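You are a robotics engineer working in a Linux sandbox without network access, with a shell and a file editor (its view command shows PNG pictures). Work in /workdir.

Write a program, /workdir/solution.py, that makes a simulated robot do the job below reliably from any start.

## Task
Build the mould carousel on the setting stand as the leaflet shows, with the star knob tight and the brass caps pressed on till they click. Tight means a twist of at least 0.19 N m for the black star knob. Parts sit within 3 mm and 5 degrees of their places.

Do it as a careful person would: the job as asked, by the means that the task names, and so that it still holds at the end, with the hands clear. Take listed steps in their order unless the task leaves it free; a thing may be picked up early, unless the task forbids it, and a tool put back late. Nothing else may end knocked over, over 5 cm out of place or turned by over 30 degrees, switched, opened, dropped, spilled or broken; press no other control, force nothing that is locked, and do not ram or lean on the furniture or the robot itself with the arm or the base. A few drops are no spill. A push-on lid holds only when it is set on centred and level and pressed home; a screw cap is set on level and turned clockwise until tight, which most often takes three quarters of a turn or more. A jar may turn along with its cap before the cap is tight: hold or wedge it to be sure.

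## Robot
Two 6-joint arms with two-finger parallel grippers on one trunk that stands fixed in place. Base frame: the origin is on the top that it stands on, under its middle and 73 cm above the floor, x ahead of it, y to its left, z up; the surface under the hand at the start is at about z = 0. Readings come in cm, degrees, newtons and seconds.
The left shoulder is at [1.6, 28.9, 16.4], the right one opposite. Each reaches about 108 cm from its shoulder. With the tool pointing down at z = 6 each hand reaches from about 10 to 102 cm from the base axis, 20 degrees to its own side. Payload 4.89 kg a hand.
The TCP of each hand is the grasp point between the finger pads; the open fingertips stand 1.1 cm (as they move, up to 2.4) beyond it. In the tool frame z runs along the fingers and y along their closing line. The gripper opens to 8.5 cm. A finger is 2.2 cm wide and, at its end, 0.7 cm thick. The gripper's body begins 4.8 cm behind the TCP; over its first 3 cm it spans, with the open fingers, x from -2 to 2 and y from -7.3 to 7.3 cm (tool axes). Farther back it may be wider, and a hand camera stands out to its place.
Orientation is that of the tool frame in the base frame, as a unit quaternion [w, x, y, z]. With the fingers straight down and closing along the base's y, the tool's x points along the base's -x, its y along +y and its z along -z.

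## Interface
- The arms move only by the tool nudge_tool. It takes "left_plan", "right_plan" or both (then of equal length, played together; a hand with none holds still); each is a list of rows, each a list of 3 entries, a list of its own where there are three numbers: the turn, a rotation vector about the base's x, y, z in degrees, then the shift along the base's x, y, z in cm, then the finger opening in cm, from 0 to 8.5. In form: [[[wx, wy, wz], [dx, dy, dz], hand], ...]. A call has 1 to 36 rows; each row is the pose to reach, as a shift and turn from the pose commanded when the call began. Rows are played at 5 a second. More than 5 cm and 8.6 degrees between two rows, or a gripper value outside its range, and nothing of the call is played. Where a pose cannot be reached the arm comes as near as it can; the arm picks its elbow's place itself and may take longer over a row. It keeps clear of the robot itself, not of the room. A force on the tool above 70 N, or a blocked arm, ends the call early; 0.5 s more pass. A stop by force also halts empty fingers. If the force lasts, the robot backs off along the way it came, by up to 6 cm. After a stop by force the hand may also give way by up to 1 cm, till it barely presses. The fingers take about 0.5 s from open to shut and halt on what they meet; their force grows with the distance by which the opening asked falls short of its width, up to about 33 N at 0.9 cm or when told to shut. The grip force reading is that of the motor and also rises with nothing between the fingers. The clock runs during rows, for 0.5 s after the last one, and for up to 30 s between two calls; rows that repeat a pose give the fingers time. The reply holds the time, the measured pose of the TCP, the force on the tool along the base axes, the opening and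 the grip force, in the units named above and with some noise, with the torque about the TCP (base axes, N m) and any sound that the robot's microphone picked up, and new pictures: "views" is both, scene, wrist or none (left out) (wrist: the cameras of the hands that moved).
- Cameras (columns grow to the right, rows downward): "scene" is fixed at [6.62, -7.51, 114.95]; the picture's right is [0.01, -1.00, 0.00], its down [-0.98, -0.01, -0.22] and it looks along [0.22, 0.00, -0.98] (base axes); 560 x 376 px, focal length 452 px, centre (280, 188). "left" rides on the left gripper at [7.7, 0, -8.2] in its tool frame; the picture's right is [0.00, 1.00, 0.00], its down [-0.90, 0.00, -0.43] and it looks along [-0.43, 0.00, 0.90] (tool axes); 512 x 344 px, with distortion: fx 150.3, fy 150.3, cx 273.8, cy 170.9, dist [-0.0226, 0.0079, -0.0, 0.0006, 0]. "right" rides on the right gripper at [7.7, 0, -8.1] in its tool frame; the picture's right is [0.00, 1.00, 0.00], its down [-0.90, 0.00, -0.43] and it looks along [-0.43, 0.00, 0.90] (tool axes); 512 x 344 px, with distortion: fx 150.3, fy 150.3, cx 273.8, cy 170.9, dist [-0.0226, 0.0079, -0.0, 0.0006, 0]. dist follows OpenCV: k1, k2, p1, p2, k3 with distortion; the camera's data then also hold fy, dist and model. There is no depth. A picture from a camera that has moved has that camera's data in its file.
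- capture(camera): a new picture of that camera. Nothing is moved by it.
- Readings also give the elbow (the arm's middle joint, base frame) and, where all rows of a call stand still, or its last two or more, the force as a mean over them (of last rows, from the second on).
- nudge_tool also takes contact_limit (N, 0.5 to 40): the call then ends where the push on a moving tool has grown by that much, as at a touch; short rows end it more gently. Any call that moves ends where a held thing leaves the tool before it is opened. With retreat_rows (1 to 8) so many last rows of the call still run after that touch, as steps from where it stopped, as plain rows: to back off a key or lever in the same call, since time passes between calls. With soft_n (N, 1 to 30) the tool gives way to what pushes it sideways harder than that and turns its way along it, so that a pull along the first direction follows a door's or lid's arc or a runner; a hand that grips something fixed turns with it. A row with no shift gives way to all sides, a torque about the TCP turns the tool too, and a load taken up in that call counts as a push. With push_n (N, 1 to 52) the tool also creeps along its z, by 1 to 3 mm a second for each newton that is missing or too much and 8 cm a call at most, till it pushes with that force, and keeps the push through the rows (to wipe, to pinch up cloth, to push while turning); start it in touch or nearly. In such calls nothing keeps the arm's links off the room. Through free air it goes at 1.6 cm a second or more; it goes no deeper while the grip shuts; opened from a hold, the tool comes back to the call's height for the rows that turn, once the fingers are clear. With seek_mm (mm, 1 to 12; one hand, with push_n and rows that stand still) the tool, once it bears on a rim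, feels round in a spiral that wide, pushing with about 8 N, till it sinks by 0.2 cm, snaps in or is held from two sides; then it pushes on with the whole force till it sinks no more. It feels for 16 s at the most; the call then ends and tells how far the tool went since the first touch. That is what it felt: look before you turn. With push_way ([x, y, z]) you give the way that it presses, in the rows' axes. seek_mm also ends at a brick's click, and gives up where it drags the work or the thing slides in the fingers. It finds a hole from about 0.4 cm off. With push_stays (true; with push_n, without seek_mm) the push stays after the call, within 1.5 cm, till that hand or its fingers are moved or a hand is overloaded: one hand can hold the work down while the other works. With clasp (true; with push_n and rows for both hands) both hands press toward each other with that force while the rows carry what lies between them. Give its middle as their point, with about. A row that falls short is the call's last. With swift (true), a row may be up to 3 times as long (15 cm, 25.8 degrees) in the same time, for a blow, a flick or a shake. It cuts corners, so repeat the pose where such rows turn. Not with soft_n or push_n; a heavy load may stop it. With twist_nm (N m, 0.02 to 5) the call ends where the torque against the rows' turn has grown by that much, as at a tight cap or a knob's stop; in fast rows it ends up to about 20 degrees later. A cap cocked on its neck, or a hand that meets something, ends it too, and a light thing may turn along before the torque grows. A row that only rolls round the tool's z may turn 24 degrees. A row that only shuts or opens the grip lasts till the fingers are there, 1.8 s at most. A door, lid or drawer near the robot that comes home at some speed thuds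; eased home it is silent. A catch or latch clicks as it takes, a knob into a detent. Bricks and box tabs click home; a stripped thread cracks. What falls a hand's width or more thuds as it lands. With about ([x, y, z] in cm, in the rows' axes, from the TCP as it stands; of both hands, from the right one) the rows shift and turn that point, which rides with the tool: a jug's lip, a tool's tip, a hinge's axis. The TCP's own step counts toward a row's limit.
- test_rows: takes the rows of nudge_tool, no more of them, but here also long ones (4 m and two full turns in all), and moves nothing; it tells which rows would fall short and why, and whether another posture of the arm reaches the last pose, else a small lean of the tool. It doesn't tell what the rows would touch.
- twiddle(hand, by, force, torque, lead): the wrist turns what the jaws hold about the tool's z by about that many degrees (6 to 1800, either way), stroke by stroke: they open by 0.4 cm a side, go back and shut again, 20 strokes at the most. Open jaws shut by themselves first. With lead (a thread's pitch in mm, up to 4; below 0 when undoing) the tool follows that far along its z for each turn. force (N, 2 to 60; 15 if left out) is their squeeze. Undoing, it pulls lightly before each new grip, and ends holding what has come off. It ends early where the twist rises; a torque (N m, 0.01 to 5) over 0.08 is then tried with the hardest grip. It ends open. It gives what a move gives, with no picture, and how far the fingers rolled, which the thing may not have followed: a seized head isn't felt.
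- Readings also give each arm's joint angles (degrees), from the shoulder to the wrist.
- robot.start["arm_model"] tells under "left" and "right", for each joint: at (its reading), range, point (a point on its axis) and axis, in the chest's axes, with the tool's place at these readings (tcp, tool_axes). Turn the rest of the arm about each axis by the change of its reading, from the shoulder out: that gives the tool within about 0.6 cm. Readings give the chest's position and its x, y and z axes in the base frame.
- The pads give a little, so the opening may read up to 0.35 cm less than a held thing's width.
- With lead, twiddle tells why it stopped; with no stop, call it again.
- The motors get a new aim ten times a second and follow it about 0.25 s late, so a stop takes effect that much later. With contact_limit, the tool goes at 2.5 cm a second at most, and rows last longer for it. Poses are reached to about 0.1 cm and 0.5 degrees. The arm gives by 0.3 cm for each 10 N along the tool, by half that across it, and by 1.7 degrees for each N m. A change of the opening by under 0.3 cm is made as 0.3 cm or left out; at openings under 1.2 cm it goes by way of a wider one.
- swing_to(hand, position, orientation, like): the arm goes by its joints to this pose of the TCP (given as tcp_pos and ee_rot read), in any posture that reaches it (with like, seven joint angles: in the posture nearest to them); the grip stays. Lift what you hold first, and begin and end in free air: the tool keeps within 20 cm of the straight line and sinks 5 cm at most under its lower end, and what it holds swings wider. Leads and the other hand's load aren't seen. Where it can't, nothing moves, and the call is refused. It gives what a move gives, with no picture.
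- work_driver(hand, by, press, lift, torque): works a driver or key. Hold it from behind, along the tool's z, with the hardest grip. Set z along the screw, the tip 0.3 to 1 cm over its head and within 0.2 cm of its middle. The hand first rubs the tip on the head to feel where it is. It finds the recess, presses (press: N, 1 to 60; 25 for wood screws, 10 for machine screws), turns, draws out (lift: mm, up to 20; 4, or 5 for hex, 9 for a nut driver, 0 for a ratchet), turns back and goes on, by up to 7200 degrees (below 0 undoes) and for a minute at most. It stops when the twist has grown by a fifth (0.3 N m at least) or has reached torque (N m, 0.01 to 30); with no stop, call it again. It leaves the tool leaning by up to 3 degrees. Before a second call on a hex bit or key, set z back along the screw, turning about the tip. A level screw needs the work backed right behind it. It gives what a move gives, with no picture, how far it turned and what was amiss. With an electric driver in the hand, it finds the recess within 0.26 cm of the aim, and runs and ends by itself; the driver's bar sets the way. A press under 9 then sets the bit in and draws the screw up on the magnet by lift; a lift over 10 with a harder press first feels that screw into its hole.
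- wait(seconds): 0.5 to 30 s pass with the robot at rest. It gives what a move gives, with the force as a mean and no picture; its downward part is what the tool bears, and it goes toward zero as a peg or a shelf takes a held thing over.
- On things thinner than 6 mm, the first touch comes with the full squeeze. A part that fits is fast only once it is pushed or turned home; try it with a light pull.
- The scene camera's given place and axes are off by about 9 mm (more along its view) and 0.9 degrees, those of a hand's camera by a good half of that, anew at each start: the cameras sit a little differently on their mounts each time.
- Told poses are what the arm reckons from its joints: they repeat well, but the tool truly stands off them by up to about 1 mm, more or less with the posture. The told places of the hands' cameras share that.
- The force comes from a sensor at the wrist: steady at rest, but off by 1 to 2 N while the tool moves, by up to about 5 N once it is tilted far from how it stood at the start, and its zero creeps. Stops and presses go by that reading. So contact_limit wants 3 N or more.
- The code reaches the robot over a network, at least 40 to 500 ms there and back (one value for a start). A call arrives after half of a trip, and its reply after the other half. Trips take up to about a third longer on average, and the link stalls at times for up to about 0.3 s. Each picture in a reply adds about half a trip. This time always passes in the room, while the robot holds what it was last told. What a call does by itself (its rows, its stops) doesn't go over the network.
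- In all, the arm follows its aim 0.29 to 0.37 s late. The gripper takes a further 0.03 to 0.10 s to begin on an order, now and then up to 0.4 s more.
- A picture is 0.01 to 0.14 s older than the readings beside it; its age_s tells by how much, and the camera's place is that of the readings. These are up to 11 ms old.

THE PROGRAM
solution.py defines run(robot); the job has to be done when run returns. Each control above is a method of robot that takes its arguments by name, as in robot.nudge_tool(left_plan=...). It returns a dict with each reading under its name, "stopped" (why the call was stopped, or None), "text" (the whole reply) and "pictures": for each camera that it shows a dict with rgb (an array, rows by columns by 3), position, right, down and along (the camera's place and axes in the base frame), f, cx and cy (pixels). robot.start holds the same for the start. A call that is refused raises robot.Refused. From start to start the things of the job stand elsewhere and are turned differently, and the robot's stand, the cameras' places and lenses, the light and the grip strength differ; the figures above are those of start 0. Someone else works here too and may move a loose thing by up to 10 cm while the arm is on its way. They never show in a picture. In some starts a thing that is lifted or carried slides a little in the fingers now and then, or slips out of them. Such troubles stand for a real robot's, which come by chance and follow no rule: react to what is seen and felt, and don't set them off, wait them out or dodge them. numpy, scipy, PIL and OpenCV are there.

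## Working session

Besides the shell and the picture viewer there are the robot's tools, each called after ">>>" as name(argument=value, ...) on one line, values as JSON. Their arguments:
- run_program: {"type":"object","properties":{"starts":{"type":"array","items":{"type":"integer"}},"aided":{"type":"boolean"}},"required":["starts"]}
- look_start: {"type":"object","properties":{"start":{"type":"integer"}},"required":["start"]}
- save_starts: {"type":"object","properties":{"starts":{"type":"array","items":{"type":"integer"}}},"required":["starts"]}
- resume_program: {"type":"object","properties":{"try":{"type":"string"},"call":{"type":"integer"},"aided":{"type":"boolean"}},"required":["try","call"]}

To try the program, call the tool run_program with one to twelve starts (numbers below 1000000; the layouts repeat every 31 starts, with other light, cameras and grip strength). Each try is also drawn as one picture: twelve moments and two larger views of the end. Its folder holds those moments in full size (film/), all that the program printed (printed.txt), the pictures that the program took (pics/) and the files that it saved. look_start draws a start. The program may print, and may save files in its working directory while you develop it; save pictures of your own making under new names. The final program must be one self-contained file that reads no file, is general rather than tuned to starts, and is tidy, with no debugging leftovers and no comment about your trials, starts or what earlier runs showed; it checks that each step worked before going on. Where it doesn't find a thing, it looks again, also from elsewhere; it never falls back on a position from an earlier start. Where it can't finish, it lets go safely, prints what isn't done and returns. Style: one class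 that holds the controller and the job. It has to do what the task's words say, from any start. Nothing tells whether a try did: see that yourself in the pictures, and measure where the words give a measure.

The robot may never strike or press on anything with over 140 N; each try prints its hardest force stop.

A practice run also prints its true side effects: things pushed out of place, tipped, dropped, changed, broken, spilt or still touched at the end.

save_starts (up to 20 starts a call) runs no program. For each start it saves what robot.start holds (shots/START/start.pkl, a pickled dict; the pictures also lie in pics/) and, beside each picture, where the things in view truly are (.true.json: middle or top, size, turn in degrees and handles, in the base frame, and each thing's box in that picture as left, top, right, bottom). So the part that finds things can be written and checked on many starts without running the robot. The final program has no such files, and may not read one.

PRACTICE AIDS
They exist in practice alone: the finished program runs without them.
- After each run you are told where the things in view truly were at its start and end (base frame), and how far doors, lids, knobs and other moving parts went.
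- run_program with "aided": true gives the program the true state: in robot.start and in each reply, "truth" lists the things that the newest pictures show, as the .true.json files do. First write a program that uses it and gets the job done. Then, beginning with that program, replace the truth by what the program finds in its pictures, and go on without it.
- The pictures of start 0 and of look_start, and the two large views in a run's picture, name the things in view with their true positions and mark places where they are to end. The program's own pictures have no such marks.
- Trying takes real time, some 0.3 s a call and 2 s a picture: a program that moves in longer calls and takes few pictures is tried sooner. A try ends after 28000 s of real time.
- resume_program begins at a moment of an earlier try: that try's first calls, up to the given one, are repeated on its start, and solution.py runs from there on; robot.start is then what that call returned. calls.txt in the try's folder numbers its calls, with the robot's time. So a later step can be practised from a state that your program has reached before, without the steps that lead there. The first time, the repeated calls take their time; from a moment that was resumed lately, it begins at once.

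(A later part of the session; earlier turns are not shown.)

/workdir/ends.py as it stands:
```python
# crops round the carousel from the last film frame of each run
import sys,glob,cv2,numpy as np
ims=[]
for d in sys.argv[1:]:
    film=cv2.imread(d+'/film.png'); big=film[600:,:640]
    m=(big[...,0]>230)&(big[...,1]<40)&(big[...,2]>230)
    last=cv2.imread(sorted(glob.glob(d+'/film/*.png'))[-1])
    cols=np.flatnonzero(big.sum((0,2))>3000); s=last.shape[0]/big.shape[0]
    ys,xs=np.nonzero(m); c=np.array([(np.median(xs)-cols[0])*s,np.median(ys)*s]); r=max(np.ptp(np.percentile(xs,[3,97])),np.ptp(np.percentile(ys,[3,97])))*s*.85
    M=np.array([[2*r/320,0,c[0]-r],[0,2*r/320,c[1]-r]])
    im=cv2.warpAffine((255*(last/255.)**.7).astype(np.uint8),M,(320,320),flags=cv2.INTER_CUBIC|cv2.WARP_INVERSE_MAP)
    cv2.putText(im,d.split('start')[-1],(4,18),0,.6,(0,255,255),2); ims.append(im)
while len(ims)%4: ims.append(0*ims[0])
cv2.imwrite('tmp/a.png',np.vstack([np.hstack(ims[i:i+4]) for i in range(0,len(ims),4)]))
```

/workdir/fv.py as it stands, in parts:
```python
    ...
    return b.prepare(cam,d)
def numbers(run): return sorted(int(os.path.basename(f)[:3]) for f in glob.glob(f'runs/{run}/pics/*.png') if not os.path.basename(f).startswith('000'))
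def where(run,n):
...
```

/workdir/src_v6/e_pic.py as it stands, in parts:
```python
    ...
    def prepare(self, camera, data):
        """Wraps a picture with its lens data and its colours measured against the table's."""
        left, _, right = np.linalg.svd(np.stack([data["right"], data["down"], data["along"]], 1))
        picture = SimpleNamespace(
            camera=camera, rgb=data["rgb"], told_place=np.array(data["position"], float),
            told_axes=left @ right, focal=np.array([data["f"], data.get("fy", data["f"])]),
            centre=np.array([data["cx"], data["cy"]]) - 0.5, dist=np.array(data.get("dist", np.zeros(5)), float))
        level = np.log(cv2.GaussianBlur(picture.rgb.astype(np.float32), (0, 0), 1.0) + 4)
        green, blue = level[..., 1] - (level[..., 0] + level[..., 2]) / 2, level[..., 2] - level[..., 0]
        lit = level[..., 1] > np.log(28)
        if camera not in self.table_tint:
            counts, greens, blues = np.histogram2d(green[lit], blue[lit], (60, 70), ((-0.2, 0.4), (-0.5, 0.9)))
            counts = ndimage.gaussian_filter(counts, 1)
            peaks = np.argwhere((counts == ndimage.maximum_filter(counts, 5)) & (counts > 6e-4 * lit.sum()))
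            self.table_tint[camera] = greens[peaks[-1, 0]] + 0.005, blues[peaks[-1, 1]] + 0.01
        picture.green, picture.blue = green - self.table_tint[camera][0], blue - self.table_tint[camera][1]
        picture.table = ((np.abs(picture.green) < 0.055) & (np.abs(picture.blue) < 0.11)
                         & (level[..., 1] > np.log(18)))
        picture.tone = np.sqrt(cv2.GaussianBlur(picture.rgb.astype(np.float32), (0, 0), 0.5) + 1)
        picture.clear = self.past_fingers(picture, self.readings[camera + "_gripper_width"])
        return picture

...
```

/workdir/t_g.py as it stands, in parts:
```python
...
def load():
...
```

>>> run_program(starts=[169,170,171,172,173,174,175,176,177,178,179,180])

```text
start 169: the program ran to its end; ended at 1157 s after 538 calls; force stops 0; side effects: none; picture: runs/057_start169/film.png
truly, at the start (base frame, cm): bronze thrust collar middle [35.5, 22.8, 0.5], turned -27.0 degrees; carousel plate middle [18.4, 16.9, 3.5], turned -156.0 degrees; red spacer sleeve middle [44.3, -6.6, 1.5], turned -120.0 degrees; clamp washer middle [59.9, 27.8, 0.4], turned 138.0 degrees; blue seat ring middle [50.1, -25.0, 0.5], turned 179.0 degrees; nylon cup mould middle [33.2, -34.8, 2.3], turned -157.0 degrees; blue seat ring middle [15.3, -18.4, 0.5], turned 52.0 degrees; nylon cup mould middle [38.3, -46.6, 2.3], turned 42.0 degrees; blue seat ring middle [24.6, -30.5, 0.5], turned -142.0 degrees; nylon cup mould middle [41.6, -30.0, 2.3], turned -108.0 degrees; blue seat ring middle [21.4, -43.7, 0.5], turned -110.0 degrees; nylon cup mould middle [49.8, -34.1, 2.3], turned -104.0 degrees; blue seat ring middle [29.5, -21.0, 0.5], turned 13.0 degrees; nylon cup mould middle [49.8, -43.6, 2.3], turned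 -37.0 degrees; brass mould cap middle [39.6, -37.9, 0.7], turned 63.0 degrees; brass mould cap middle [61.4, -26.8, 0.7], turned 123.0 degrees
truly, at the end (base frame, cm): carousel plate middle [35.7, -1.0, 8.5], turned 125.0 degrees; red spacer sleeve middle [35.7, -1.0, 10.1], turned -66.0 degrees; clamp washer middle [35.7, -1.0, 12.0], turned 139.0 degrees; blue seat ring middle [37.9, 5.2, 6.1], turned -157.0 degrees; nylon cup mould middle [37.6, -7.4, 8.8], turned -143.0 degrees; blue seat ring middle [30.5, 3.0, 6.1], turned 149.0 degrees; nylon cup mould middle [30.5, 3.0, 8.8], turned 59.0 degrees; nylon cup mould middle [42.3, -1.2, 8.8], turned -85.0 degrees; blue seat ring middle [30.3, -4.8, 6.1], turned 50.0 degrees; nylon cup mould middle [37.9, 5.2, 8.8], turned -133.0 degrees; blue seat ring middle [37.6, -7.4, 6.1], turned 42.0 degrees; nylon cup mould middle [30.3, -4.8, 8.8], turned 7.0 degrees; brass mould cap middle [37.6, -7.4, 11.8], turned 79.0 degrees; brass mould cap middle [30.5, 3.0, 11.8], turned 61.0 degrees; brass mould cap middle [30.3, -4.8, 11.8], turned 141.0 degrees; brass mould cap middle [37.9, 5.2, 11.8], turned -26.0 degrees
The carousel is built, with the knob tight (0.32 N m) and the caps pressed on.

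start 170: the program ran to its end; ended at 1430 s after 579 calls; force stops 0; side effects: none; picture: runs/057_start170/film.png
truly, at the start (base frame, cm): bronze thrust collar middle [48.1, 4.2, 0.5], turned -66.0 degrees; carousel plate middle [28.6, -4.6, 3.5], turned 137.0 degrees; red spacer sleeve middle [50.0, 11.2, 1.5], turned 31.0 degrees; clamp washer middle [33.4, 14.6, 0.4], turned 87.0 degrees; blue seat ring middle [47.7, -45.6, 0.5], turned -4.0 degrees; nylon cup mould middle [39.0, -58.6, 2.3], turned 68.0 degrees; blue seat ring middle [34.4, -68.5, 0.5], turned -92.0 degrees; nylon cup mould middle [12.1, -58.8, 2.3], turned 66.0 degrees; blue seat ring middle [38.1, -36.6, 0.5], turned 171.0 degrees; nylon cup mould middle [31.3, -59.6, 2.3], turned 100.0 degrees; blue seat ring middle [19.2, -67.3, 0.5], turned 138.0 degrees; nylon cup mould middle [23.1, -50.2, 2.3], turned 175.0 degrees; blue seat ring middle [12.4, -26.3, 0.5], turned 102.0 degrees; nylon cup mould middle [55.7, -63.3, 2.3], turned 149.0 degrees; brass mould cap middle [26.1, -24.8, 0.7], turned 65.0 degrees; brass mould cap middle [37.1, -44.3, 0.7], turned 54.0 degrees
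truly, at the end (base frame, cm): carousel plate middle [35.7, -21.0, 8.5], turned 126.0 degrees; red spacer sleeve middle [35.7, -21.0, 10.1], turned -1.0 degrees; clamp washer middle [35.7, -21.0, 12.0], turned 11.0 degrees; blue seat ring middle [37.8, -14.7, 6.1], turned 57.0 degrees; nylon cup mould middle [37.8, -14.7, 8.8], turned 151.0 degrees; blue seat ring middle [30.4, -24.9, 6.1], turned -12.0 degrees; nylon cup mould middle [37.7, -27.3, 8.8], turned 174.0 degrees; blue seat ring middle [42.3, -21.0, 6.1], turned 172.0 degrees; nylon cup mould middle [42.3, -21.0, 8.8], turned 177.0 degrees; blue seat ring middle [30.4, -17.1, 6.1], turned -138.0 degrees; nylon cup mould middle [30.4, -24.8, 8.8], turned -94.0 degrees; blue seat ring middle [37.7, -27.2, 6.1], turned 55.0 degrees; nylon cup mould middle [30.3, -17.1, 8.8], turned 69.0 degrees; brass mould cap middle [30.4, -17.1, 11.8], turned 60.0 degrees; brass mould cap middle [42.3, -21.0, 11.8], turned 92.0 degrees; brass mould cap middle [30.3, -24.9, 11.8], turned 52.0 degrees
Setback at the sleeve: the sleeve is not where it was seen.
Setback at the knob: the knob is not where it was seen.
The cap hangs 0.1 cm lower in the fingers than it did.
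The carousel is built, with the knob tight (0.31 N m) and the caps pressed on.

start 171: the program ran to its end; ended at 1154 s after 495 calls; force stops 0; side effects: none; picture: runs/057_start171/film.png
truly, at the start (base frame, cm): bronze thrust collar middle [42.6, -8.3, 0.5], turned -8.0 degrees; carousel plate middle [34.2, 16.6, 3.5], turned 160.0 degrees; red spacer sleeve middle [49.1, 34.3, 1.5], turned -40.0 degrees; clamp washer middle [39.0, 34.0, 0.4], turned 73.0 degrees; blue seat ring middle [23.2, -34.7, 0.5], turned 60.0 degrees; nylon cup mould middle [30.7, -14.5, 2.3], turned -90.0 degrees; blue seat ring middle [16.2, -16.3, 0.5], turned -170.0 degrees; nylon cup mould middle [19.6, -44.1, 2.3], turned 175.0 degrees; blue seat ring middle [25.0, -22.8, 0.5], turned 65.0 degrees; nylon cup mould middle [32.9, -36.3, 2.3], turned 92.0 degrees; blue seat ring middle [49.1, -30.4, 0.5], turned -130.0 degrees; nylon cup mould middle [37.4, -28.8, 2.3], turned -36.0 degrees; blue seat ring middle [48.2, -39.9, 0.5], turned 91.0 degrees; nylon cup mould middle [40.8, -36.7, 2.3], turned -94.0 degrees; brass mould cap middle [32.4, -21.6, 0.7], turned 49.0 degrees; brass mould cap middle [59.5, -34.8, 0.7], turned -145.0 degrees
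truly, at the end (base frame, cm): carousel plate middle [30.7, -1.0, 8.5], turned -161.0 degrees; red spacer sleeve middle [30.7, -1.0, 10.1], turned -38.0 degrees; clamp washer middle [30.7, -1.0, 12.0], turned 44.0 degrees; blue seat ring middle [25.4, -4.9, 6.1], turned -174.0 degrees; nylon cup mould middle [32.8, -7.2, 8.8], turned -102.0 degrees; blue seat ring middle [32.8, -7.2, 6.1], turned -179.0 degrees; nylon cup mould middle [37.3, -0.9, 8.8], turned -45.0 degrees; blue seat ring middle [25.3, 2.8, 6.1], turned 93.0 degrees; nylon cup mould middle [32.7, 5.3, 8.8], turned 75.0 degrees; blue seat ring middle [32.7, 5.4, 6.1], turned -101.0 degrees; nylon cup mould middle [25.4, -4.9, 8.8], turned 22.0 degrees; blue seat ring middle [37.3, -0.9, 6.1], turned 89.0 degrees; nylon cup mould middle [25.3, 2.9, 8.8], turned -81.0 degrees; brass mould cap middle [32.7, 5.3, 11.8], turned 40.0 degrees; brass mould cap middle [37.3, -0.9, 11.8], turned -106.0 degrees; brass mould cap middle [32.8, -7.2, 11.8], turned 33.0 degrees
The knob hangs 0.2 cm lower in the fingers than it did.
The carousel is built, with the knob tight (0.30 N m) and the caps pressed on.

start 172: the program ran to its end; ended at 1497 s after 574 calls; force stops 0; side effects: none; picture: runs/057_start172/film.png
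truly, at the start (base frame, cm): bronze thrust collar middle [45.0, 31.5, 0.5], turned -154.0 degrees; carousel plate middle [28.9, 26.3, 3.5], turned 97.0 degrees; red spacer sleeve middle [44.4, 10.4, 1.5], turned 43.0 degrees; clamp washer middle [59.7, 38.4, 0.4], turned -94.0 degrees; blue seat ring middle [34.1, -28.6, 0.5], turned -107.0 degrees; nylon cup mould middle [43.3, -24.7, 2.3], turned -11.0 degrees; blue seat ring middle [23.7, -21.2, 0.5], turned 115.0 degrees; nylon cup mould middle [54.1, -26.6, 2.3], turned -177.0 degrees; blue seat ring middle [25.9, -8.5, 0.5], turned -115.0 degrees; nylon cup mould middle [19.7, -35.8, 2.3], turned 141.0 degrees; blue seat ring middle [33.1, -18.9, 0.5], turned 47.0 degrees; nylon cup mould middle [46.2, -7.5, 2.3], turned 0.0 degrees; blue seat ring middle [52.7, -33.2, 0.5], turned 92.0 degrees; nylon cup mould middle [37.9, -44.8, 2.3], turned 93.0 degrees; brass mould cap middle [64.8, -25.7, 0.7], turned 171.0 degrees; brass mould cap middle [43.0, -17.3, 0.7], turned -25.0 degrees
truly, at the end (base frame, cm): carousel plate middle [35.7, -1.0, 8.5], turned 53.0 degrees; red spacer sleeve middle [35.7, -1.0, 10.1], turned 92.0 degrees; clamp washer middle [35.7, -1.0, 12.0], turned -46.0 degrees; nylon cup mould middle [42.4, -1.1, 8.8], turned -3.0 degrees; blue seat ring middle [42.3, -1.1, 6.1], turned 123.0 degrees; nylon cup mould middle [37.7, -7.3, 8.8], turned -177.0 degrees; blue seat ring middle [30.3, -4.8, 6.1], turned -76.0 degrees; nylon cup mould middle [30.5, 3.0, 8.8], turned -98.0 degrees; blue seat ring middle [37.9, 5.2, 6.1], turned 38.0 degrees; nylon cup mould middle [37.9, 5.2, 8.8], turned -24.0 degrees; blue seat ring middle [30.5, 3.0, 6.1], turned 108.0 degrees; nylon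 cup mould middle [30.3, -4.8, 8.8], turned 151.0 degrees; brass mould cap middle [37.9, 5.2, 11.8], turned 150.0 degrees; brass mould cap middle [42.3, -1.1, 11.8], turned -52.0 degrees; brass mould cap middle [37.7, -7.3, 11.8], turned -105.0 degrees; brass mould cap middle [30.5, 3.0, 11.8], turned 0.0 degrees
Setback at the washer: the washer did not come up with the hand.
Setback at the ring: the ring did not come up with the hand.
The cup hangs 0.3 cm lower in the fingers than it did.
The cup hangs 0.2 cm lower in the fingers than it did.
Setback at the cup: stopped in row 6 (left hand): the held thing left the tool; the commanded pose is now the measured one.
The cup hangs 0.3 cm lower in the fingers than it did.
The carousel is built, with the knob tight (0.33 N m) and the caps pressed on.

start 173: the program ran to its end; ended at 1265 s after 530 calls; force stops 0; side effects: none; picture: runs/057_start173/film.png
truly, at the start (base frame, cm): bronze thrust collar middle [47.6, -2.4, 0.5], turned -116.0 degrees; carousel plate middle [32.5, 4.1, 3.5], turned -92.0 degrees; red spacer sleeve middle [47.2, -9.5, 1.5], turned 25.0 degrees; clamp washer middle [45.8, 16.0, 0.4], turned -93.0 degrees; blue seat ring middle [24.1, -26.7, 0.5], turned -74.0 degrees; nylon cup mould middle [39.5, -10.8, 2.3], turned -112.0 degrees; blue seat ring middle [27.8, -66.7, 0.5], turned 127.0 degrees; nylon cup mould middle [29.3, -46.8, 2.3], turned -51.0 degrees; blue seat ring middle [48.6, -30.0, 0.5], turned -8.0 degrees; nylon cup mould middle [11.3, -54.1, 2.3], turned -51.0 degrees; blue seat ring middle [20.2, -48.7, 0.5], turned -160.0 degrees; nylon cup mould middle [46.8, -53.9, 2.3], turned -130.0 degrees; blue seat ring middle [65.0, -58.5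, 0.5], turned 173.0 degrees; nylon cup mould middle [41.2, -65.0, 2.3], turned -6.0 degrees; brass mould cap middle [20.1, -16.5, 0.7], turned -12.0 degrees; brass mould cap middle [47.4, -45.5, 0.7], turned 51.0 degrees
truly, at the end (base frame, cm): carousel plate middle [35.7, -21.0, 8.5], turned -90.0 degrees; red spacer sleeve middle [35.7, -20.9, 10.1], turned 36.0 degrees; clamp washer middle [35.7, -21.0, 12.0], turned -126.0 degrees; blue seat ring middle [37.7, -14.7, 6.1], turned -58.0 degrees; nylon cup mould middle [37.7, -14.7, 8.8], turned -107.0 degrees; blue seat ring middle [30.3, -17.1, 6.1], turned -165.0 degrees; nylon cup mould middle [30.4, -24.9, 8.8], turned 7.0 degrees; blue seat ring middle [30.4, -24.9, 6.1], turned -104.0 degrees; nylon cup mould middle [37.7, -27.3, 8.8], turned 56.0 degrees; blue seat ring middle [37.7, -27.2, 6.1], turned -53.0 degrees; nylon cup mould middle [42.3, -21.0, 8.8], turned -84.0 degrees; blue seat ring middle [42.3, -21.0, 6.1], turned -112.0 degrees; nylon cup mould middle [30.4, -17.1, 8.8], turned 40.0 degrees; brass mould cap middle [37.7, -14.7, 11.8], turned -59.0 degrees; brass mould cap middle [30.3, -24.9, 11.8], turned 86.0 degrees; brass mould cap middle [37.7, -27.2, 11.8], turned 124.0 degrees
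The cap hangs 0.2 cm lower in the fingers than it did.
The carousel is built, with the knob tight (0.30 N m) and the caps pressed on.

start 174: the program ran to its end; ended at 1276 s after 573 calls; force stops 0; side effects: none; picture: runs/057_start174/film.png
truly, at the start (base frame, cm): bronze thrust collar middle [36.6, 2.3, 0.5], turned 5.0 degrees; carousel plate middle [19.1, 10.4, 3.5], turned 7.0 degrees; red spacer sleeve middle [43.3, -2.4, 1.5], turned -171.0 degrees; clamp washer middle [50.7, 21.2, 0.4], turned -65.0 degrees; blue seat ring middle [22.1, -8.1, 0.5], turned -36.0 degrees; nylon cup mould middle [20.8, -41.1, 2.3], turned -97.0 degrees; blue seat ring middle [22.0, -19.7, 0.5], turned 92.0 degrees; nylon cup mould middle [28.9, -34.8, 2.3], turned 138.0 degrees; blue seat ring middle [38.6, -45.7, 0.5], turned -60.0 degrees; nylon cup mould middle [13.4, -25.4, 2.3], turned -158.0 degrees; blue seat ring middle [53.1, -57.9, 0.5], turned -153.0 degrees; nylon cup mould middle [44.9, -20.1, 2.3], turned -68.0 degrees; blue seat ring middle [26.8, -58.7, 0.5], turned 117.0 degrees; nylon cup mould middle [36.4, -22.7, 2.3], turned -104.0 degrees; brass mould cap middle [46.5, -40.2, 0.7], turned 25.0 degrees; brass mould cap middle [44.0, -29.1, 0.7], turned -18.0 degrees
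truly, at the end (base frame, cm): carousel plate middle [35.7, -11.0, 8.5], turned -18.0 degrees; red spacer sleeve middle [35.7, -10.9, 10.1], turned -123.0 degrees; clamp washer middle [35.7, -10.9, 12.0], turned -93.0 degrees; blue seat ring middle [30.4, -7.1, 6.1], turned -52.0 degrees; nylon cup mould middle [30.4, -14.9, 8.8], turned -54.0 degrees; blue seat ring middle [37.7, -4.7, 6.1], turned 91.0 degrees; nylon cup mould middle [30.3, -7.1, 8.8], turned 143.0 degrees; blue seat ring middle [42.3, -10.9, 6.1], turned 14.0 degrees; nylon cup mould middle [37.8, -17.3, 8.8], turned -131.0 degrees; blue seat ring middle [30.4, -14.9, 6.1], turned -69.0 degrees; nylon cup mould middle [37.7, -4.7, 8.8], turned -33.0 degrees; blue seat ring middle [37.8, -17.2, 6.1], turned -158.0 degrees; nylon cup mould middle [42.3, -10.9, 8.8], turned -108.0 degrees; brass mould cap middle [37.8, -17.2, 11.8], turned 14.0 degrees; brass mould cap middle [30.3, -7.1, 11.8], turned -38.0 degrees; brass mould cap middle [30.4, -14.9, 11.8], turned 62.0 degrees
The carousel is built, with the knob tight (0.33 N m) and the caps pressed on.

start 175: the program ran to its end; ended at 1274 s after 558 calls; force stops 0; side effects: none; picture: runs/057_start175/film.png
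truly, at the start (base frame, cm): bronze thrust collar middle [58.4, -4.5, 0.5], turned 99.0 degrees; carousel plate middle [29.0, -14.5, 3.5], turned -93.0 degrees; red spacer sleeve middle [50.0, -15.9, 1.5], turned -84.0 degrees; clamp washer middle [42.4, -15.6, 0.4], turned -84.0 degrees; blue seat ring middle [45.4, -57.5, 0.5], turned 101.0 degrees; nylon cup mould middle [19.4, -63.6, 2.3], turned -19.0 degrees; blue seat ring middle [29.0, -29.7, 0.5], turned 95.0 degrees; nylon cup mould middle [19.6, -44.9, 2.3], turned -149.0 degrees; blue seat ring middle [60.2, -76.2, 0.5], turned 50.0 degrees; nylon cup mould middle [27.8, -61.5, 2.3], turned -19.0 degrees; blue seat ring middle [40.6, -72.5, 0.5], turned -68.0 degrees; nylon cup mould middle [28.6, -72.8, 2.3], turned 156.0 degrees; blue seat ring middle [13.2, -73.5, 0.5], turned -90.0 degrees; nylon cup mould middle [31.8, -81.9, 2.3], turned -136.0 degrees; brass mould cap middle [36.5, -31.2, 0.7], turned 153.0 degrees; brass mould cap middle [41.0, -79.6, 0.7], turned 139.0 degrees
truly, at the end (base frame, cm): bronze thrust collar middle [35.7, -41.0, 4.5], turned 13.0 degrees; carousel plate middle [35.7, -41.0, 8.5], turned -163.0 degrees; red spacer sleeve middle [35.8, -41.0, 10.1], turned -121.0 degrees; clamp washer middle [35.8, -41.0, 12.0], turned -121.0 degrees; blue seat ring middle [30.5, -37.0, 6.1], turned 122.0 degrees; nylon cup mould middle [30.5, -37.1, 8.8], turned 50.0 degrees; blue seat ring middle [30.3, -44.8, 6.1], turned 61.0 degrees; nylon cup mould middle [30.3, -44.8, 8.8], turned -138.0 degrees; blue seat ring middle [37.7, -47.3, 6.1], turned 65.0 degrees; nylon cup mould middle [37.9, -34.8, 8.8], turned 93.0 degrees; nylon cup mould middle [37.7, -47.3, 8.8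], turned -169.0 degrees; blue seat ring middle [37.9, -34.8, 6.1], turned -53.0 degrees; nylon cup mould middle [42.3, -41.1, 8.8], turned -85.0 degrees; brass mould cap middle [37.7, -47.3, 11.8], turned -172.0 degrees; brass mould cap middle [42.3, -41.1, 11.8], turned 173.0 degrees; brass mould cap middle [37.9, -34.8, 11.8], turned -4.0 degrees
Setback at the collar: the collar did not come up with the hand.
Setback at the cup: something stands where the cup was to be put down.
Setback at the cap: the cap did not come up with the hand.
The cap hangs 0.2 cm lower in the fingers than it did.
The carousel is built, with the knob tight (0.32 N m) and the caps pressed on.

start 176: the program ran to its end; ended at 5187 s after 1354 calls; force stops 0; side effects: none; picture: runs/057_start176/film.png
truly, at the start (base frame, cm): bronze thrust collar middle [51.0, 26.4, 0.5], turned 88.0 degrees; carousel plate middle [24.7, 14.7, 3.5], turned 178.0 degrees; red spacer sleeve middle [44.3, -13.4, 1.5], turned -61.0 degrees; clamp washer middle [55.3, 19.4, 0.4], turned -177.0 degrees; blue seat ring middle [36.5, -30.6, 0.5], turned 126.0 degrees; nylon cup mould middle [31.7, -43.2, 2.3], turned -91.0 degrees; blue seat ring middle [44.8, -22.6, 0.5], turned 98.0 degrees; nylon cup mould middle [15.6, -51.3, 2.3], turned 178.0 degrees; blue seat ring middle [48.1, -42.8, 0.5], turned 38.0 degrees; nylon cup mould middle [40.0, -40.3, 2.3], turned -74.0 degrees; blue seat ring middle [16.8, -23.3, 0.5], turned -168.0 degrees; nylon cup mould middle [24.7, -28.1, 2.3], turned -100.0 degrees; blue seat ring middle [19.0, -41.0, 0.5], turned -93.0 degrees; nylon cup mould middle [28.0, -35.7, 2.3], turned -65.0 degrees; brass mould cap middle [43.6, -5.4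, 0.7], turned 59.0 degrees; brass mould cap middle [35.1, -3.2, 0.7], turned 28.0 degrees
truly, at the end (base frame, cm): carousel plate middle [35.7, -11.0, 8.5], turned 125.0 degrees; blue seat ring middle [37.6, -17.3, 6.1], turned -168.0 degrees; nylon cup mould middle [37.9, -4.8, 8.8], turned -108.0 degrees; blue seat ring middle [38.0, -4.8, 6.1], turned 16.0 degrees; nylon cup mould middle [30.3, -14.8, 8.8], turned -60.0 degrees; blue seat ring middle [42.4, -11.2, 6.1], turned 96.0 degrees; nylon cup mould middle [30.5, -7.0, 8.8], turned -69.0 degrees; blue seat ring middle [30.5, -7.0, 6.1], turned 103.0 degrees; nylon cup mould middle [37.6, -17.3, 8.8], turned -94.0 degrees; blue seat ring middle [30.3, -14.8, 6.1], turned 146.0 degrees; nylon cup mould middle [42.3, -11.2, 8.8], turned -46.0 degrees; brass mould cap middle [37.6, -17.3, 11.8], turned 133.0 degrees; brass mould cap middle [42.3, -11.2, 11.8], turned -40.0 degrees; brass mould cap middle [37.9, -4.8, 11.8], turned -122.0 degrees; brass mould cap middle [30.5, -7.0, 11.8], turned 57.0 degrees; brass mould cap middle [30.3, -14.8, 11.8], turned 152.0 degrees
Setback at the plate: something stands where the sleeve was to be put down.
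Setback at the plate: the knob is not where it was seen.
The washer hangs 0.2 cm lower in the fingers than it did.
Setback at the knob: stopped in row 5 (right hand): the held thing left the tool; the commanded pose is now the measured one.
Setback at the knob: no loose knob is to be seen.
Setback at the knob: no loose knob is to be seen.
Setback at the knob: no loose knob is to be seen.
Setback at the knob: no loose knob is to be seen.
Setback at the knob: no loose knob is to be seen.
Setback at the knob: no loose knob is to be seen.
Setback at the knob: no loose knob is to be seen.
Setback at the knob: no loose knob is to be seen.
Setback at the knob: no loose knob is to be seen.
Setback at the knob: no loose knob is to be seen.
Setback at the knob: no loose knob is to be seen.
Setback at the knob: no loose knob is to be seen.
The knob hangs 0.1 cm lower in the fingers than it did.
Setback at the cup: the cup did not come up with the hand.
The carousel is built, with the knob tight (0.31 N m) and the caps pressed on.

start 177: the program ran to its end; ended at 1464 s after 571 calls; force stops 0; side effects: none; picture: runs/057_start177/film.png
truly, at the start (base frame, cm): bronze thrust collar middle [48.4, 6.8, 0.5], turned -12.0 degrees; carousel plate middle [38.9, 25.4, 3.5], turned -79.0 degrees; red spacer sleeve middle [57.8, 20.2, 1.5], turned -7.0 degrees; clamp washer middle [57.5, 39.4, 0.4], turned -88.0 degrees; blue seat ring middle [22.7, -8.1, 0.5], turned 106.0 degrees; nylon cup mould middle [41.3, 8.2, 2.3], turned 172.0 degrees; blue seat ring middle [59.8, -37.0, 0.5], turned -87.0 degrees; nylon cup mould middle [46.1, -4.3, 2.3], turned -49.0 degrees; blue seat ring middle [37.1, -18.1, 0.5], turned 98.0 degrees; nylon cup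 mould middle [35.5, -36.9, 2.3], turned -121.0 degrees; blue seat ring middle [45.1, -32.7, 0.5], turned 173.0 degrees; nylon cup mould middle [9.5, -26.2, 2.3], turned 76.0 degrees; blue seat ring middle [54.9, -47.2, 0.5], turned -32.0 degrees; nylon cup mould middle [36.2, -48.9, 2.3], turned -157.0 degrees; brass mould cap middle [42.8, -24.1, 0.7], turned -77.0 degrees; brass mould cap middle [23.7, -41.2, 0.7], turned 9.0 degrees
truly, at the end (base frame, cm): carousel plate middle [35.7, -1.0, 8.5], turned -163.0 degrees; red spacer sleeve middle [35.8, -1.0, 10.1], turned 28.0 degrees; clamp washer middle [35.7, -1.0, 12.0], turned -167.0 degrees; blue seat ring middle [37.8, 5.2, 6.1], turned 38.0 degrees; nylon cup mould middle [37.8, 5.2, 8.8], turned 116.0 degrees; blue seat ring middle [30.4, 2.9, 6.1], turned -40.0 degrees; nylon cup mould middle [42.3, -1.1, 8.8], turned -43.0 degrees; blue seat ring middle [37.7, -7.4, 6.1], turned 111.0 degrees; nylon cup mould middle [37.7, -7.3, 8.8], turned -108.0 degrees; blue seat ring middle [42.3, -1.1, 6.1], turned -173.0 degrees; nylon cup mould middle [30.4, -4.8, 8.8], turned 73.0 degrees; blue seat ring middle [30.4, -4.9, 6.1], turned 19.0 degrees; nylon cup mould middle [30.4, 2.9, 8.8], turned -121.0 degrees; brass mould cap middle [42.3, -1.1, 11.8], turned -39.0 degrees; brass mould cap middle [30.3, -4.9, 11.8], turned 73.0 degrees; brass mould cap middle [37.7, -7.3, 11.8], turned 69.0 degrees
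Setback at the ring: the ring is not where it was seen.
The carousel is built, with the knob tight (0.34 N m) and the caps pressed on.

start 178: the program ran to its end; ended at 1335 s after 561 calls; force stops 0; side effects: none; picture: runs/057_start178/film.png
truly, at the start (base frame, cm): bronze thrust collar middle [44.3, -31.2, 0.5], turned -128.0 degrees; carousel plate middle [32.7, -13.3, 3.5], turned -83.0 degrees; red spacer sleeve middle [49.8, -8.7, 1.5], turned 149.0 degrees; clamp washer middle [57.6, -7.9, 0.4], turned 19.0 degrees; blue seat ring middle [25.8, -33.6, 0.5], turned -158.0 degrees; nylon cup mould middle [15.6, -70.8, 2.3], turned 11.0 degrees; blue seat ring middle [17.0, -58.0, 0.5], turned -123.0 degrees; nylon cup mould middle [45.4, -49.1, 2.3], turned 157.0 degrees; blue seat ring middle [49.0, -71.7, 0.5], turned 54.0 degrees; nylon cup mould middle [29.1, -51.8, 2.3], turned -178.0 degrees; blue seat ring middle [28.1, -76.2, 0.5], turned -63.0 degrees; nylon cup mould middle [17.7, -81.5, 2.3], turned -69.0 degrees; blue seat ring middle [57.6, -74.8, 0.5], turned -16.0 degrees; nylon cup mould middle [36.0, -79.8, 2.3], turned -74.0 degrees; brass mould cap middle [43.7, -81.4, 0.7], turned -118.0 degrees; brass mould cap middle [14.3, -51.0, 0.7], turned 54.0 degrees
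truly, at the end (base frame, cm): bronze thrust collar middle [35.7, -41.0, 4.5], turned -162.0 degrees; carousel plate middle [35.7, -41.0, 8.5], turned -162.0 degrees; red spacer sleeve middle [35.8, -41.0, 10.1], turned 94.0 degrees; clamp washer middle [35.7, -41.0, 12.0], turned -5.0 degrees; blue seat ring middle [30.4, -37.1, 6.1], turned 141.0 degrees; nylon cup mould middle [37.8, -34.7, 8.8], turned 151.0 degrees; blue seat ring middle [30.4, -44.9, 6.1], turned -68.0 degrees; nylon cup mould middle [42.4, -41.0, 8.8], turned 147.0 degrees; nylon cup mould middle [30.4, -44.8, 8.8], turned -126.0 degrees; blue seat ring middle [42.4, -41.0, 6.1], turned -34.0 degrees; nylon cup mould middle [37.8, -47.3, 8.8], turned -18.0 degrees; blue seat ring middle [37.8, -47.3, 6.1], turned -2.0 degrees; nylon cup mould middle [30.4, -37.1, 8.8], turned -21.0 degrees; brass mould cap middle [30.4, -37.1, 11.8], turned 172.0 degrees; brass mould cap middle [30.4, -44.9, 11.8], turned 77.0 degrees; brass mould cap middle [37.8, -34.7, 11.8], turned -9.0 degrees
Setback at the washer: stopped in row 2 (right hand): the held thing left the tool; the commanded pose is now the measured one.
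The cup hangs 0.2 cm lower in the fingers than it did.
The cup hangs 0.5 cm lower in the fingers than it did.
The cup hangs 0.2 cm lower in the fingers than it did.
Setback at the cap: stopped in row 11 (right hand): the held thing left the tool; the commanded pose is now the measured one.
Setback at the cap: the fingers met something on the way to the cap.
The cap hangs 0.4 cm lower in the fingers than it did.
The cap hangs 0.2 cm lower in the fingers than it did.
The carousel is built, with the knob tight (0.29 N m) and the caps pressed on.

start 179: the program ran to its end; ended at 1292 s after 560 calls; force stops 0; side effects: none; picture: runs/057_start179/film.png
truly, at the start (base frame, cm): bronze thrust collar middle [39.5, -13.7, 0.5], turned -8.0 degrees; carousel plate middle [14.4, -17.6, 3.5], turned 91.0 degrees; red spacer sleeve middle [26.1, -33.8, 1.5], turned -151.0 degrees; clamp washer middle [49.4, 0.3, 0.4], turned -17.0 degrees; blue seat ring middle [30.7, -61.3, 0.5], turned -176.0 degrees; nylon cup mould middle [18.5, -33.8, 2.3], turned -43.0 degrees; blue seat ring middle [13.1, -54.8, 0.5], turned 59.0 degrees; nylon cup mould middle [53.8, -76.9, 2.3], turned 14.0 degrees; blue seat ring middle [23.1, -45.6, 0.5], turned -160.0 degrees; nylon cup mould middle [40.2, -50.7, 2.3], turned 130.0 degrees; blue seat ring middle [28.9, -77.6, 0.5], turned 21.0 degrees; nylon cup mould middle [13.1, -82.7, 2.3], turned 62.0 degrees; blue seat ring middle [28.9, -85.9, 0.5], turned 168.0 degrees; nylon cup mould middle [44.8, -82.3, 2.3], turned -128.0 degrees; brass mould cap middle [32.9, -51.6, 0.7], turned -80.0 degrees; brass mould cap middle [15.3, -64.7, 0.7], turned 162.0 degrees
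truly, at the end (base frame, cm): carousel plate middle [35.7, -41.0, 8.5], turned 54.0 degrees; nylon cup mould middle [30.4, -44.9, 8.8], turned -70.0 degrees; nylon cup mould middle [42.4, -41.0, 8.8], turned 37.0 degrees; blue seat ring middle [30.4, -44.9, 6.1], turned 93.0 degrees; nylon cup mould middle [30.4, -37.1, 8.8], turned 147.0 degrees; nylon cup mould middle [37.8, -34.7, 8.8], turned -156.0 degrees; nylon cup mould middle [37.8, -47.3, 8.8], turned -106.0 degrees; brass mould cap middle [37.8, -47.3, 11.8], turned -67.0 degrees; brass mould cap middle [30.4, -44.9, 11.8], turned -88.0 degrees; brass mould cap middle [30.4, -37.1, 11.8], turned 44.0 degrees; brass mould cap middle [42.3, -41.0, 11.8], turned -74.0 degrees; brass mould cap middle [37.8, -34.7, 11.8], turned 173.0 degrees; black star knob middle [35.7, -41.0, 14.0], turned 27.0 degrees
The cap hangs 0.1 cm lower in the fingers than it did.
The cap hangs 0.2 cm lower in the fingers than it did.
The carousel is built, with the knob tight (0.29 N m) and the caps pressed on.

start 180: the program ran to its end; ended at 1145 s after 517 calls; force stops 0; side effects: none; picture: runs/057_start180/film.png
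truly, at the start (base frame, cm): bronze thrust collar middle [59.0, 29.9, 0.5], turned -8.0 degrees; carousel plate middle [33.3, 25.9, 3.5], turned -93.0 degrees; red spacer sleeve middle [47.8, 33.0, 1.5], turned 54.0 degrees; clamp washer middle [44.0, 9.4, 0.4], turned 135.0 degrees; blue seat ring middle [18.6, 5.3, 0.5], turned 86.0 degrees; nylon cup mould middle [21.2, -42.1, 2.3], turned -101.0 degrees; blue seat ring middle [33.3, -43.5, 0.5], turned -138.0 degrees; nylon cup mould middle [41.8, -35.9, 2.3], turned 180.0 degrees; blue seat ring middle [31.9, -11.8, 0.5], turned -60.0 degrees; nylon cup mould middle [29.4, -23.3, 2.3], turned 157.0 degrees; blue seat ring middle [20.4, -12.1, 0.5], turned 76.0 degrees; nylon cup mould middle [25.7, -30.6, 2.3], turned -15.0 degrees; blue seat ring middle [51.5, -31.2, 0.5], turned 37.0 degrees; nylon cup mould middle [48.3, -47.8, 2.3], turned -69.0 degrees; brass mould cap middle [45.9, 1.7, 0.7], turned -107.0 degrees; brass mould cap middle [47.8, -9.8, 0.7], turned -21.0 degrees
truly, at the end (base frame, cm): carousel plate middle [35.7, -1.0, 8.5], turned -91.0 degrees; clamp washer middle [35.7, -1.0, 12.0], turned 153.0 degrees; blue seat ring middle [30.5, 3.0, 6.1], turned 5.0 degrees; nylon cup mould middle [30.3, -4.8, 8.8], turned 47.0 degrees; blue seat ring middle [37.6, -7.3, 6.1], turned -108.0 degrees; nylon cup mould middle [37.9, 5.3, 8.8], turned 165.0 degrees; blue seat ring middle [30.3, -4.8, 6.1], turned -154.0 degrees; nylon cup mould middle [42.3, -1.1, 8.8], turned -172.0 degrees; blue seat ring middle [37.8, 5.3, 6.1], turned 67.0 degrees; nylon cup mould middle [30.4, 3.0, 8.8], turned 8.0 degrees; blue seat ring middle [42.3, -1.1, 6.1], turned 83.0 degrees; nylon cup mould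 middle [37.6, -7.3, 8.8], turned -55.0 degrees; brass mould cap middle [30.4, 3.0, 11.8], turned -94.0 degrees; brass mould cap middle [30.3, -4.8, 11.8], turned -94.0 degrees; brass mould cap middle [37.8, 5.3, 11.8], turned -103.0 degrees; brass mould cap middle [42.3, -1.1, 11.8], turned 31.0 degrees
The collar hangs 0.5 cm lower in the fingers than it did.
The carousel is built, with the knob tight (0.33 N m) and the caps pressed on.
```

```bash
cd /workdir && cmp solution.py final_v7.py && cmp solution.py runs/057_start169/solution.py && echo same && python3 ends.py runs/057_start*; ls runs/057_start176/film
```

```text
same
00_0s.png
01_101s.png
02_226s.png
03_458s.png
04_945s.png
05_1320s.png
06_1657s.png
07_2303s.png
08_3144s.png
09_3879s.png
10_4527s.png
11_5187s.png
numpy/_core/fromnumeric.py:3860: RuntimeWarning: Mean of empty slice.
  return _methods._mean(a, axis=axis, dtype=dtype,
numpy/_core/_methods.py:144: RuntimeWarning: invalid value encountered in scalar divide
  ret = ret.dtype.type(ret / rcount)
Traceback (most recent call last):
  File "/workdir/ends.py", line 9, in <module>
    ys,xs=np.nonzero(m); c=np.array([(np.median(xs)-cols[0])*s,np.median(ys)*s]); r=max(np.ptp(np.percentile(xs,[3,97])),np.ptp(np.percentile(ys,[3,97])))*s*.85
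                                                                                               ~~~~~~~~~~~~~^^^^^^^^^^^
IndexError: index 0 is out of bounds for axis 0 with size 0
```

View /workdir/tmp/a.png

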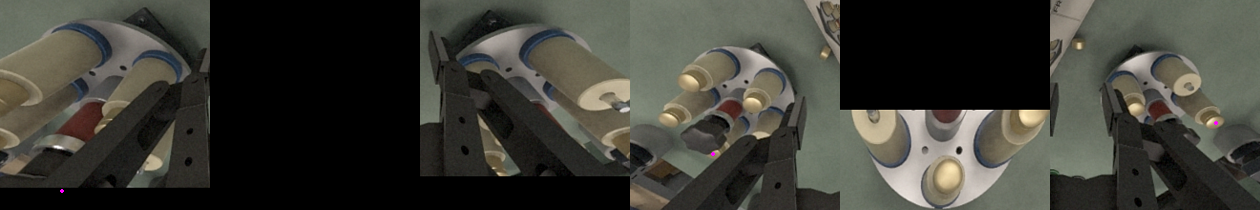

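View /workdir/runs/057_start176/film.png

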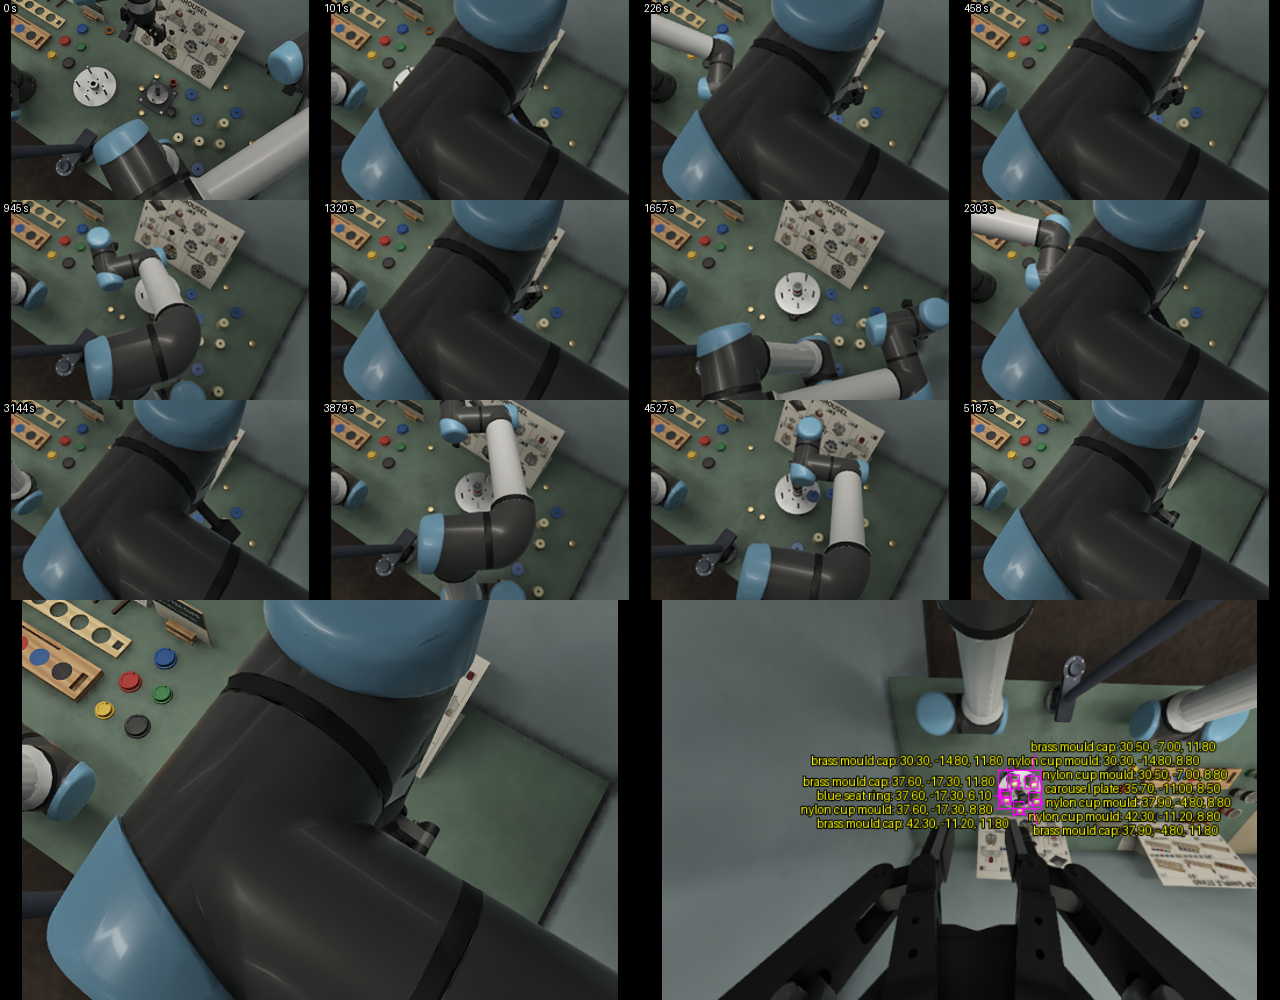

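```bash
cd /workdir && cat > tmp/e2.py <<'EOF'
import sys,glob,cv2,json,numpy as np
stand={169:(35.7,-1),170:(35.7,-21),171:(30.7,-1),172:(35.7,-1),173:(35.7,-21),174:(35.7,-11),175:(35.7,-41),176:(35.7,-11),177:(35.7,-1),178:(35.7,-41),179:(35.7,-41),180:(35.7,-1)}
A,B=[],[]
for n,(x,y) in stand.items():
    d=f'runs/057_start{n}'
    fs=sorted(glob.glob(d+'/pics/*.png'),key=lambda f:int(f.split('/')[-1].split('_')[0]))
    f=fs[-1]; j=json.load(open(f[:-4]+'.json')); im=cv2.imread(f)
    v=np.array([x,y,10.])-np.array(j['position']); z=v@np.array(j['along'])
    c=np.array([j['cx']+j['f']*(v@np.array(j['right']))/z, j['cy']+j['f']*(v@np.array(j['down']))/z]); r=j['f']*12.5/z
    M=np.array([[2*r/320,0,c[0]-r],[0,2*r/320,c[1]-r]])
    o=cv2.warpAffine((255*(im/255.)**.7).astype(np.uint8),M,(320,320),flags=cv2.INTER_CUBIC|cv2.WARP_INVERSE_MAP)
    cv2.putText(o,str(n),(4,18),0,.6,(0,255,255),2); B.append(o)
    film=cv2.imread(d+'/film.png'); big=film[600:,:640]
    m=(big[...,0]>230)&(big[...,1]<40)&(big[...,2]>230)
    last=cv2.imread(sorted(glob.glob(d+'/film/*.png'))[-1])
    if m.sum()>20:
        cols=np.flatnonzero(big.sum((0,2))>3000); s=last.shape[0]/big.shape[0]
        ys,xs=np.nonzero(m); c=np.array([(np.median(xs)-cols[0])*s,np.median(ys)*s]); r=max(np.ptp(np.percentile(xs,[3,97])),np.ptp(np.percentile(ys,[3,97])))*s*.85
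        M=np.array([[2*r/320,0,c[0]-r],[0,2*r/320,c[1]-r]])
        o=cv2.warpAffine((255*(last/255.)**.7).astype(np.uint8),M,(320,320),flags=cv2.INTER_CUBIC|cv2.WARP_INVERSE_MAP)
    else: o=np.zeros((320,320,3),np.uint8)
    cv2.putText(o,str(n),(4,18),0,.6,(0,255,255),2); A.append(o)
for name,I in (('e_scene',A),('e_wrist',B)): cv2.imwrite(f'tmp/{name}.png',np.vstack([np.hstack(I[i:i+4]) for i in range(0,12,4)]))
EOF
python3 tmp/e2.py
```

```text
(no output)
```

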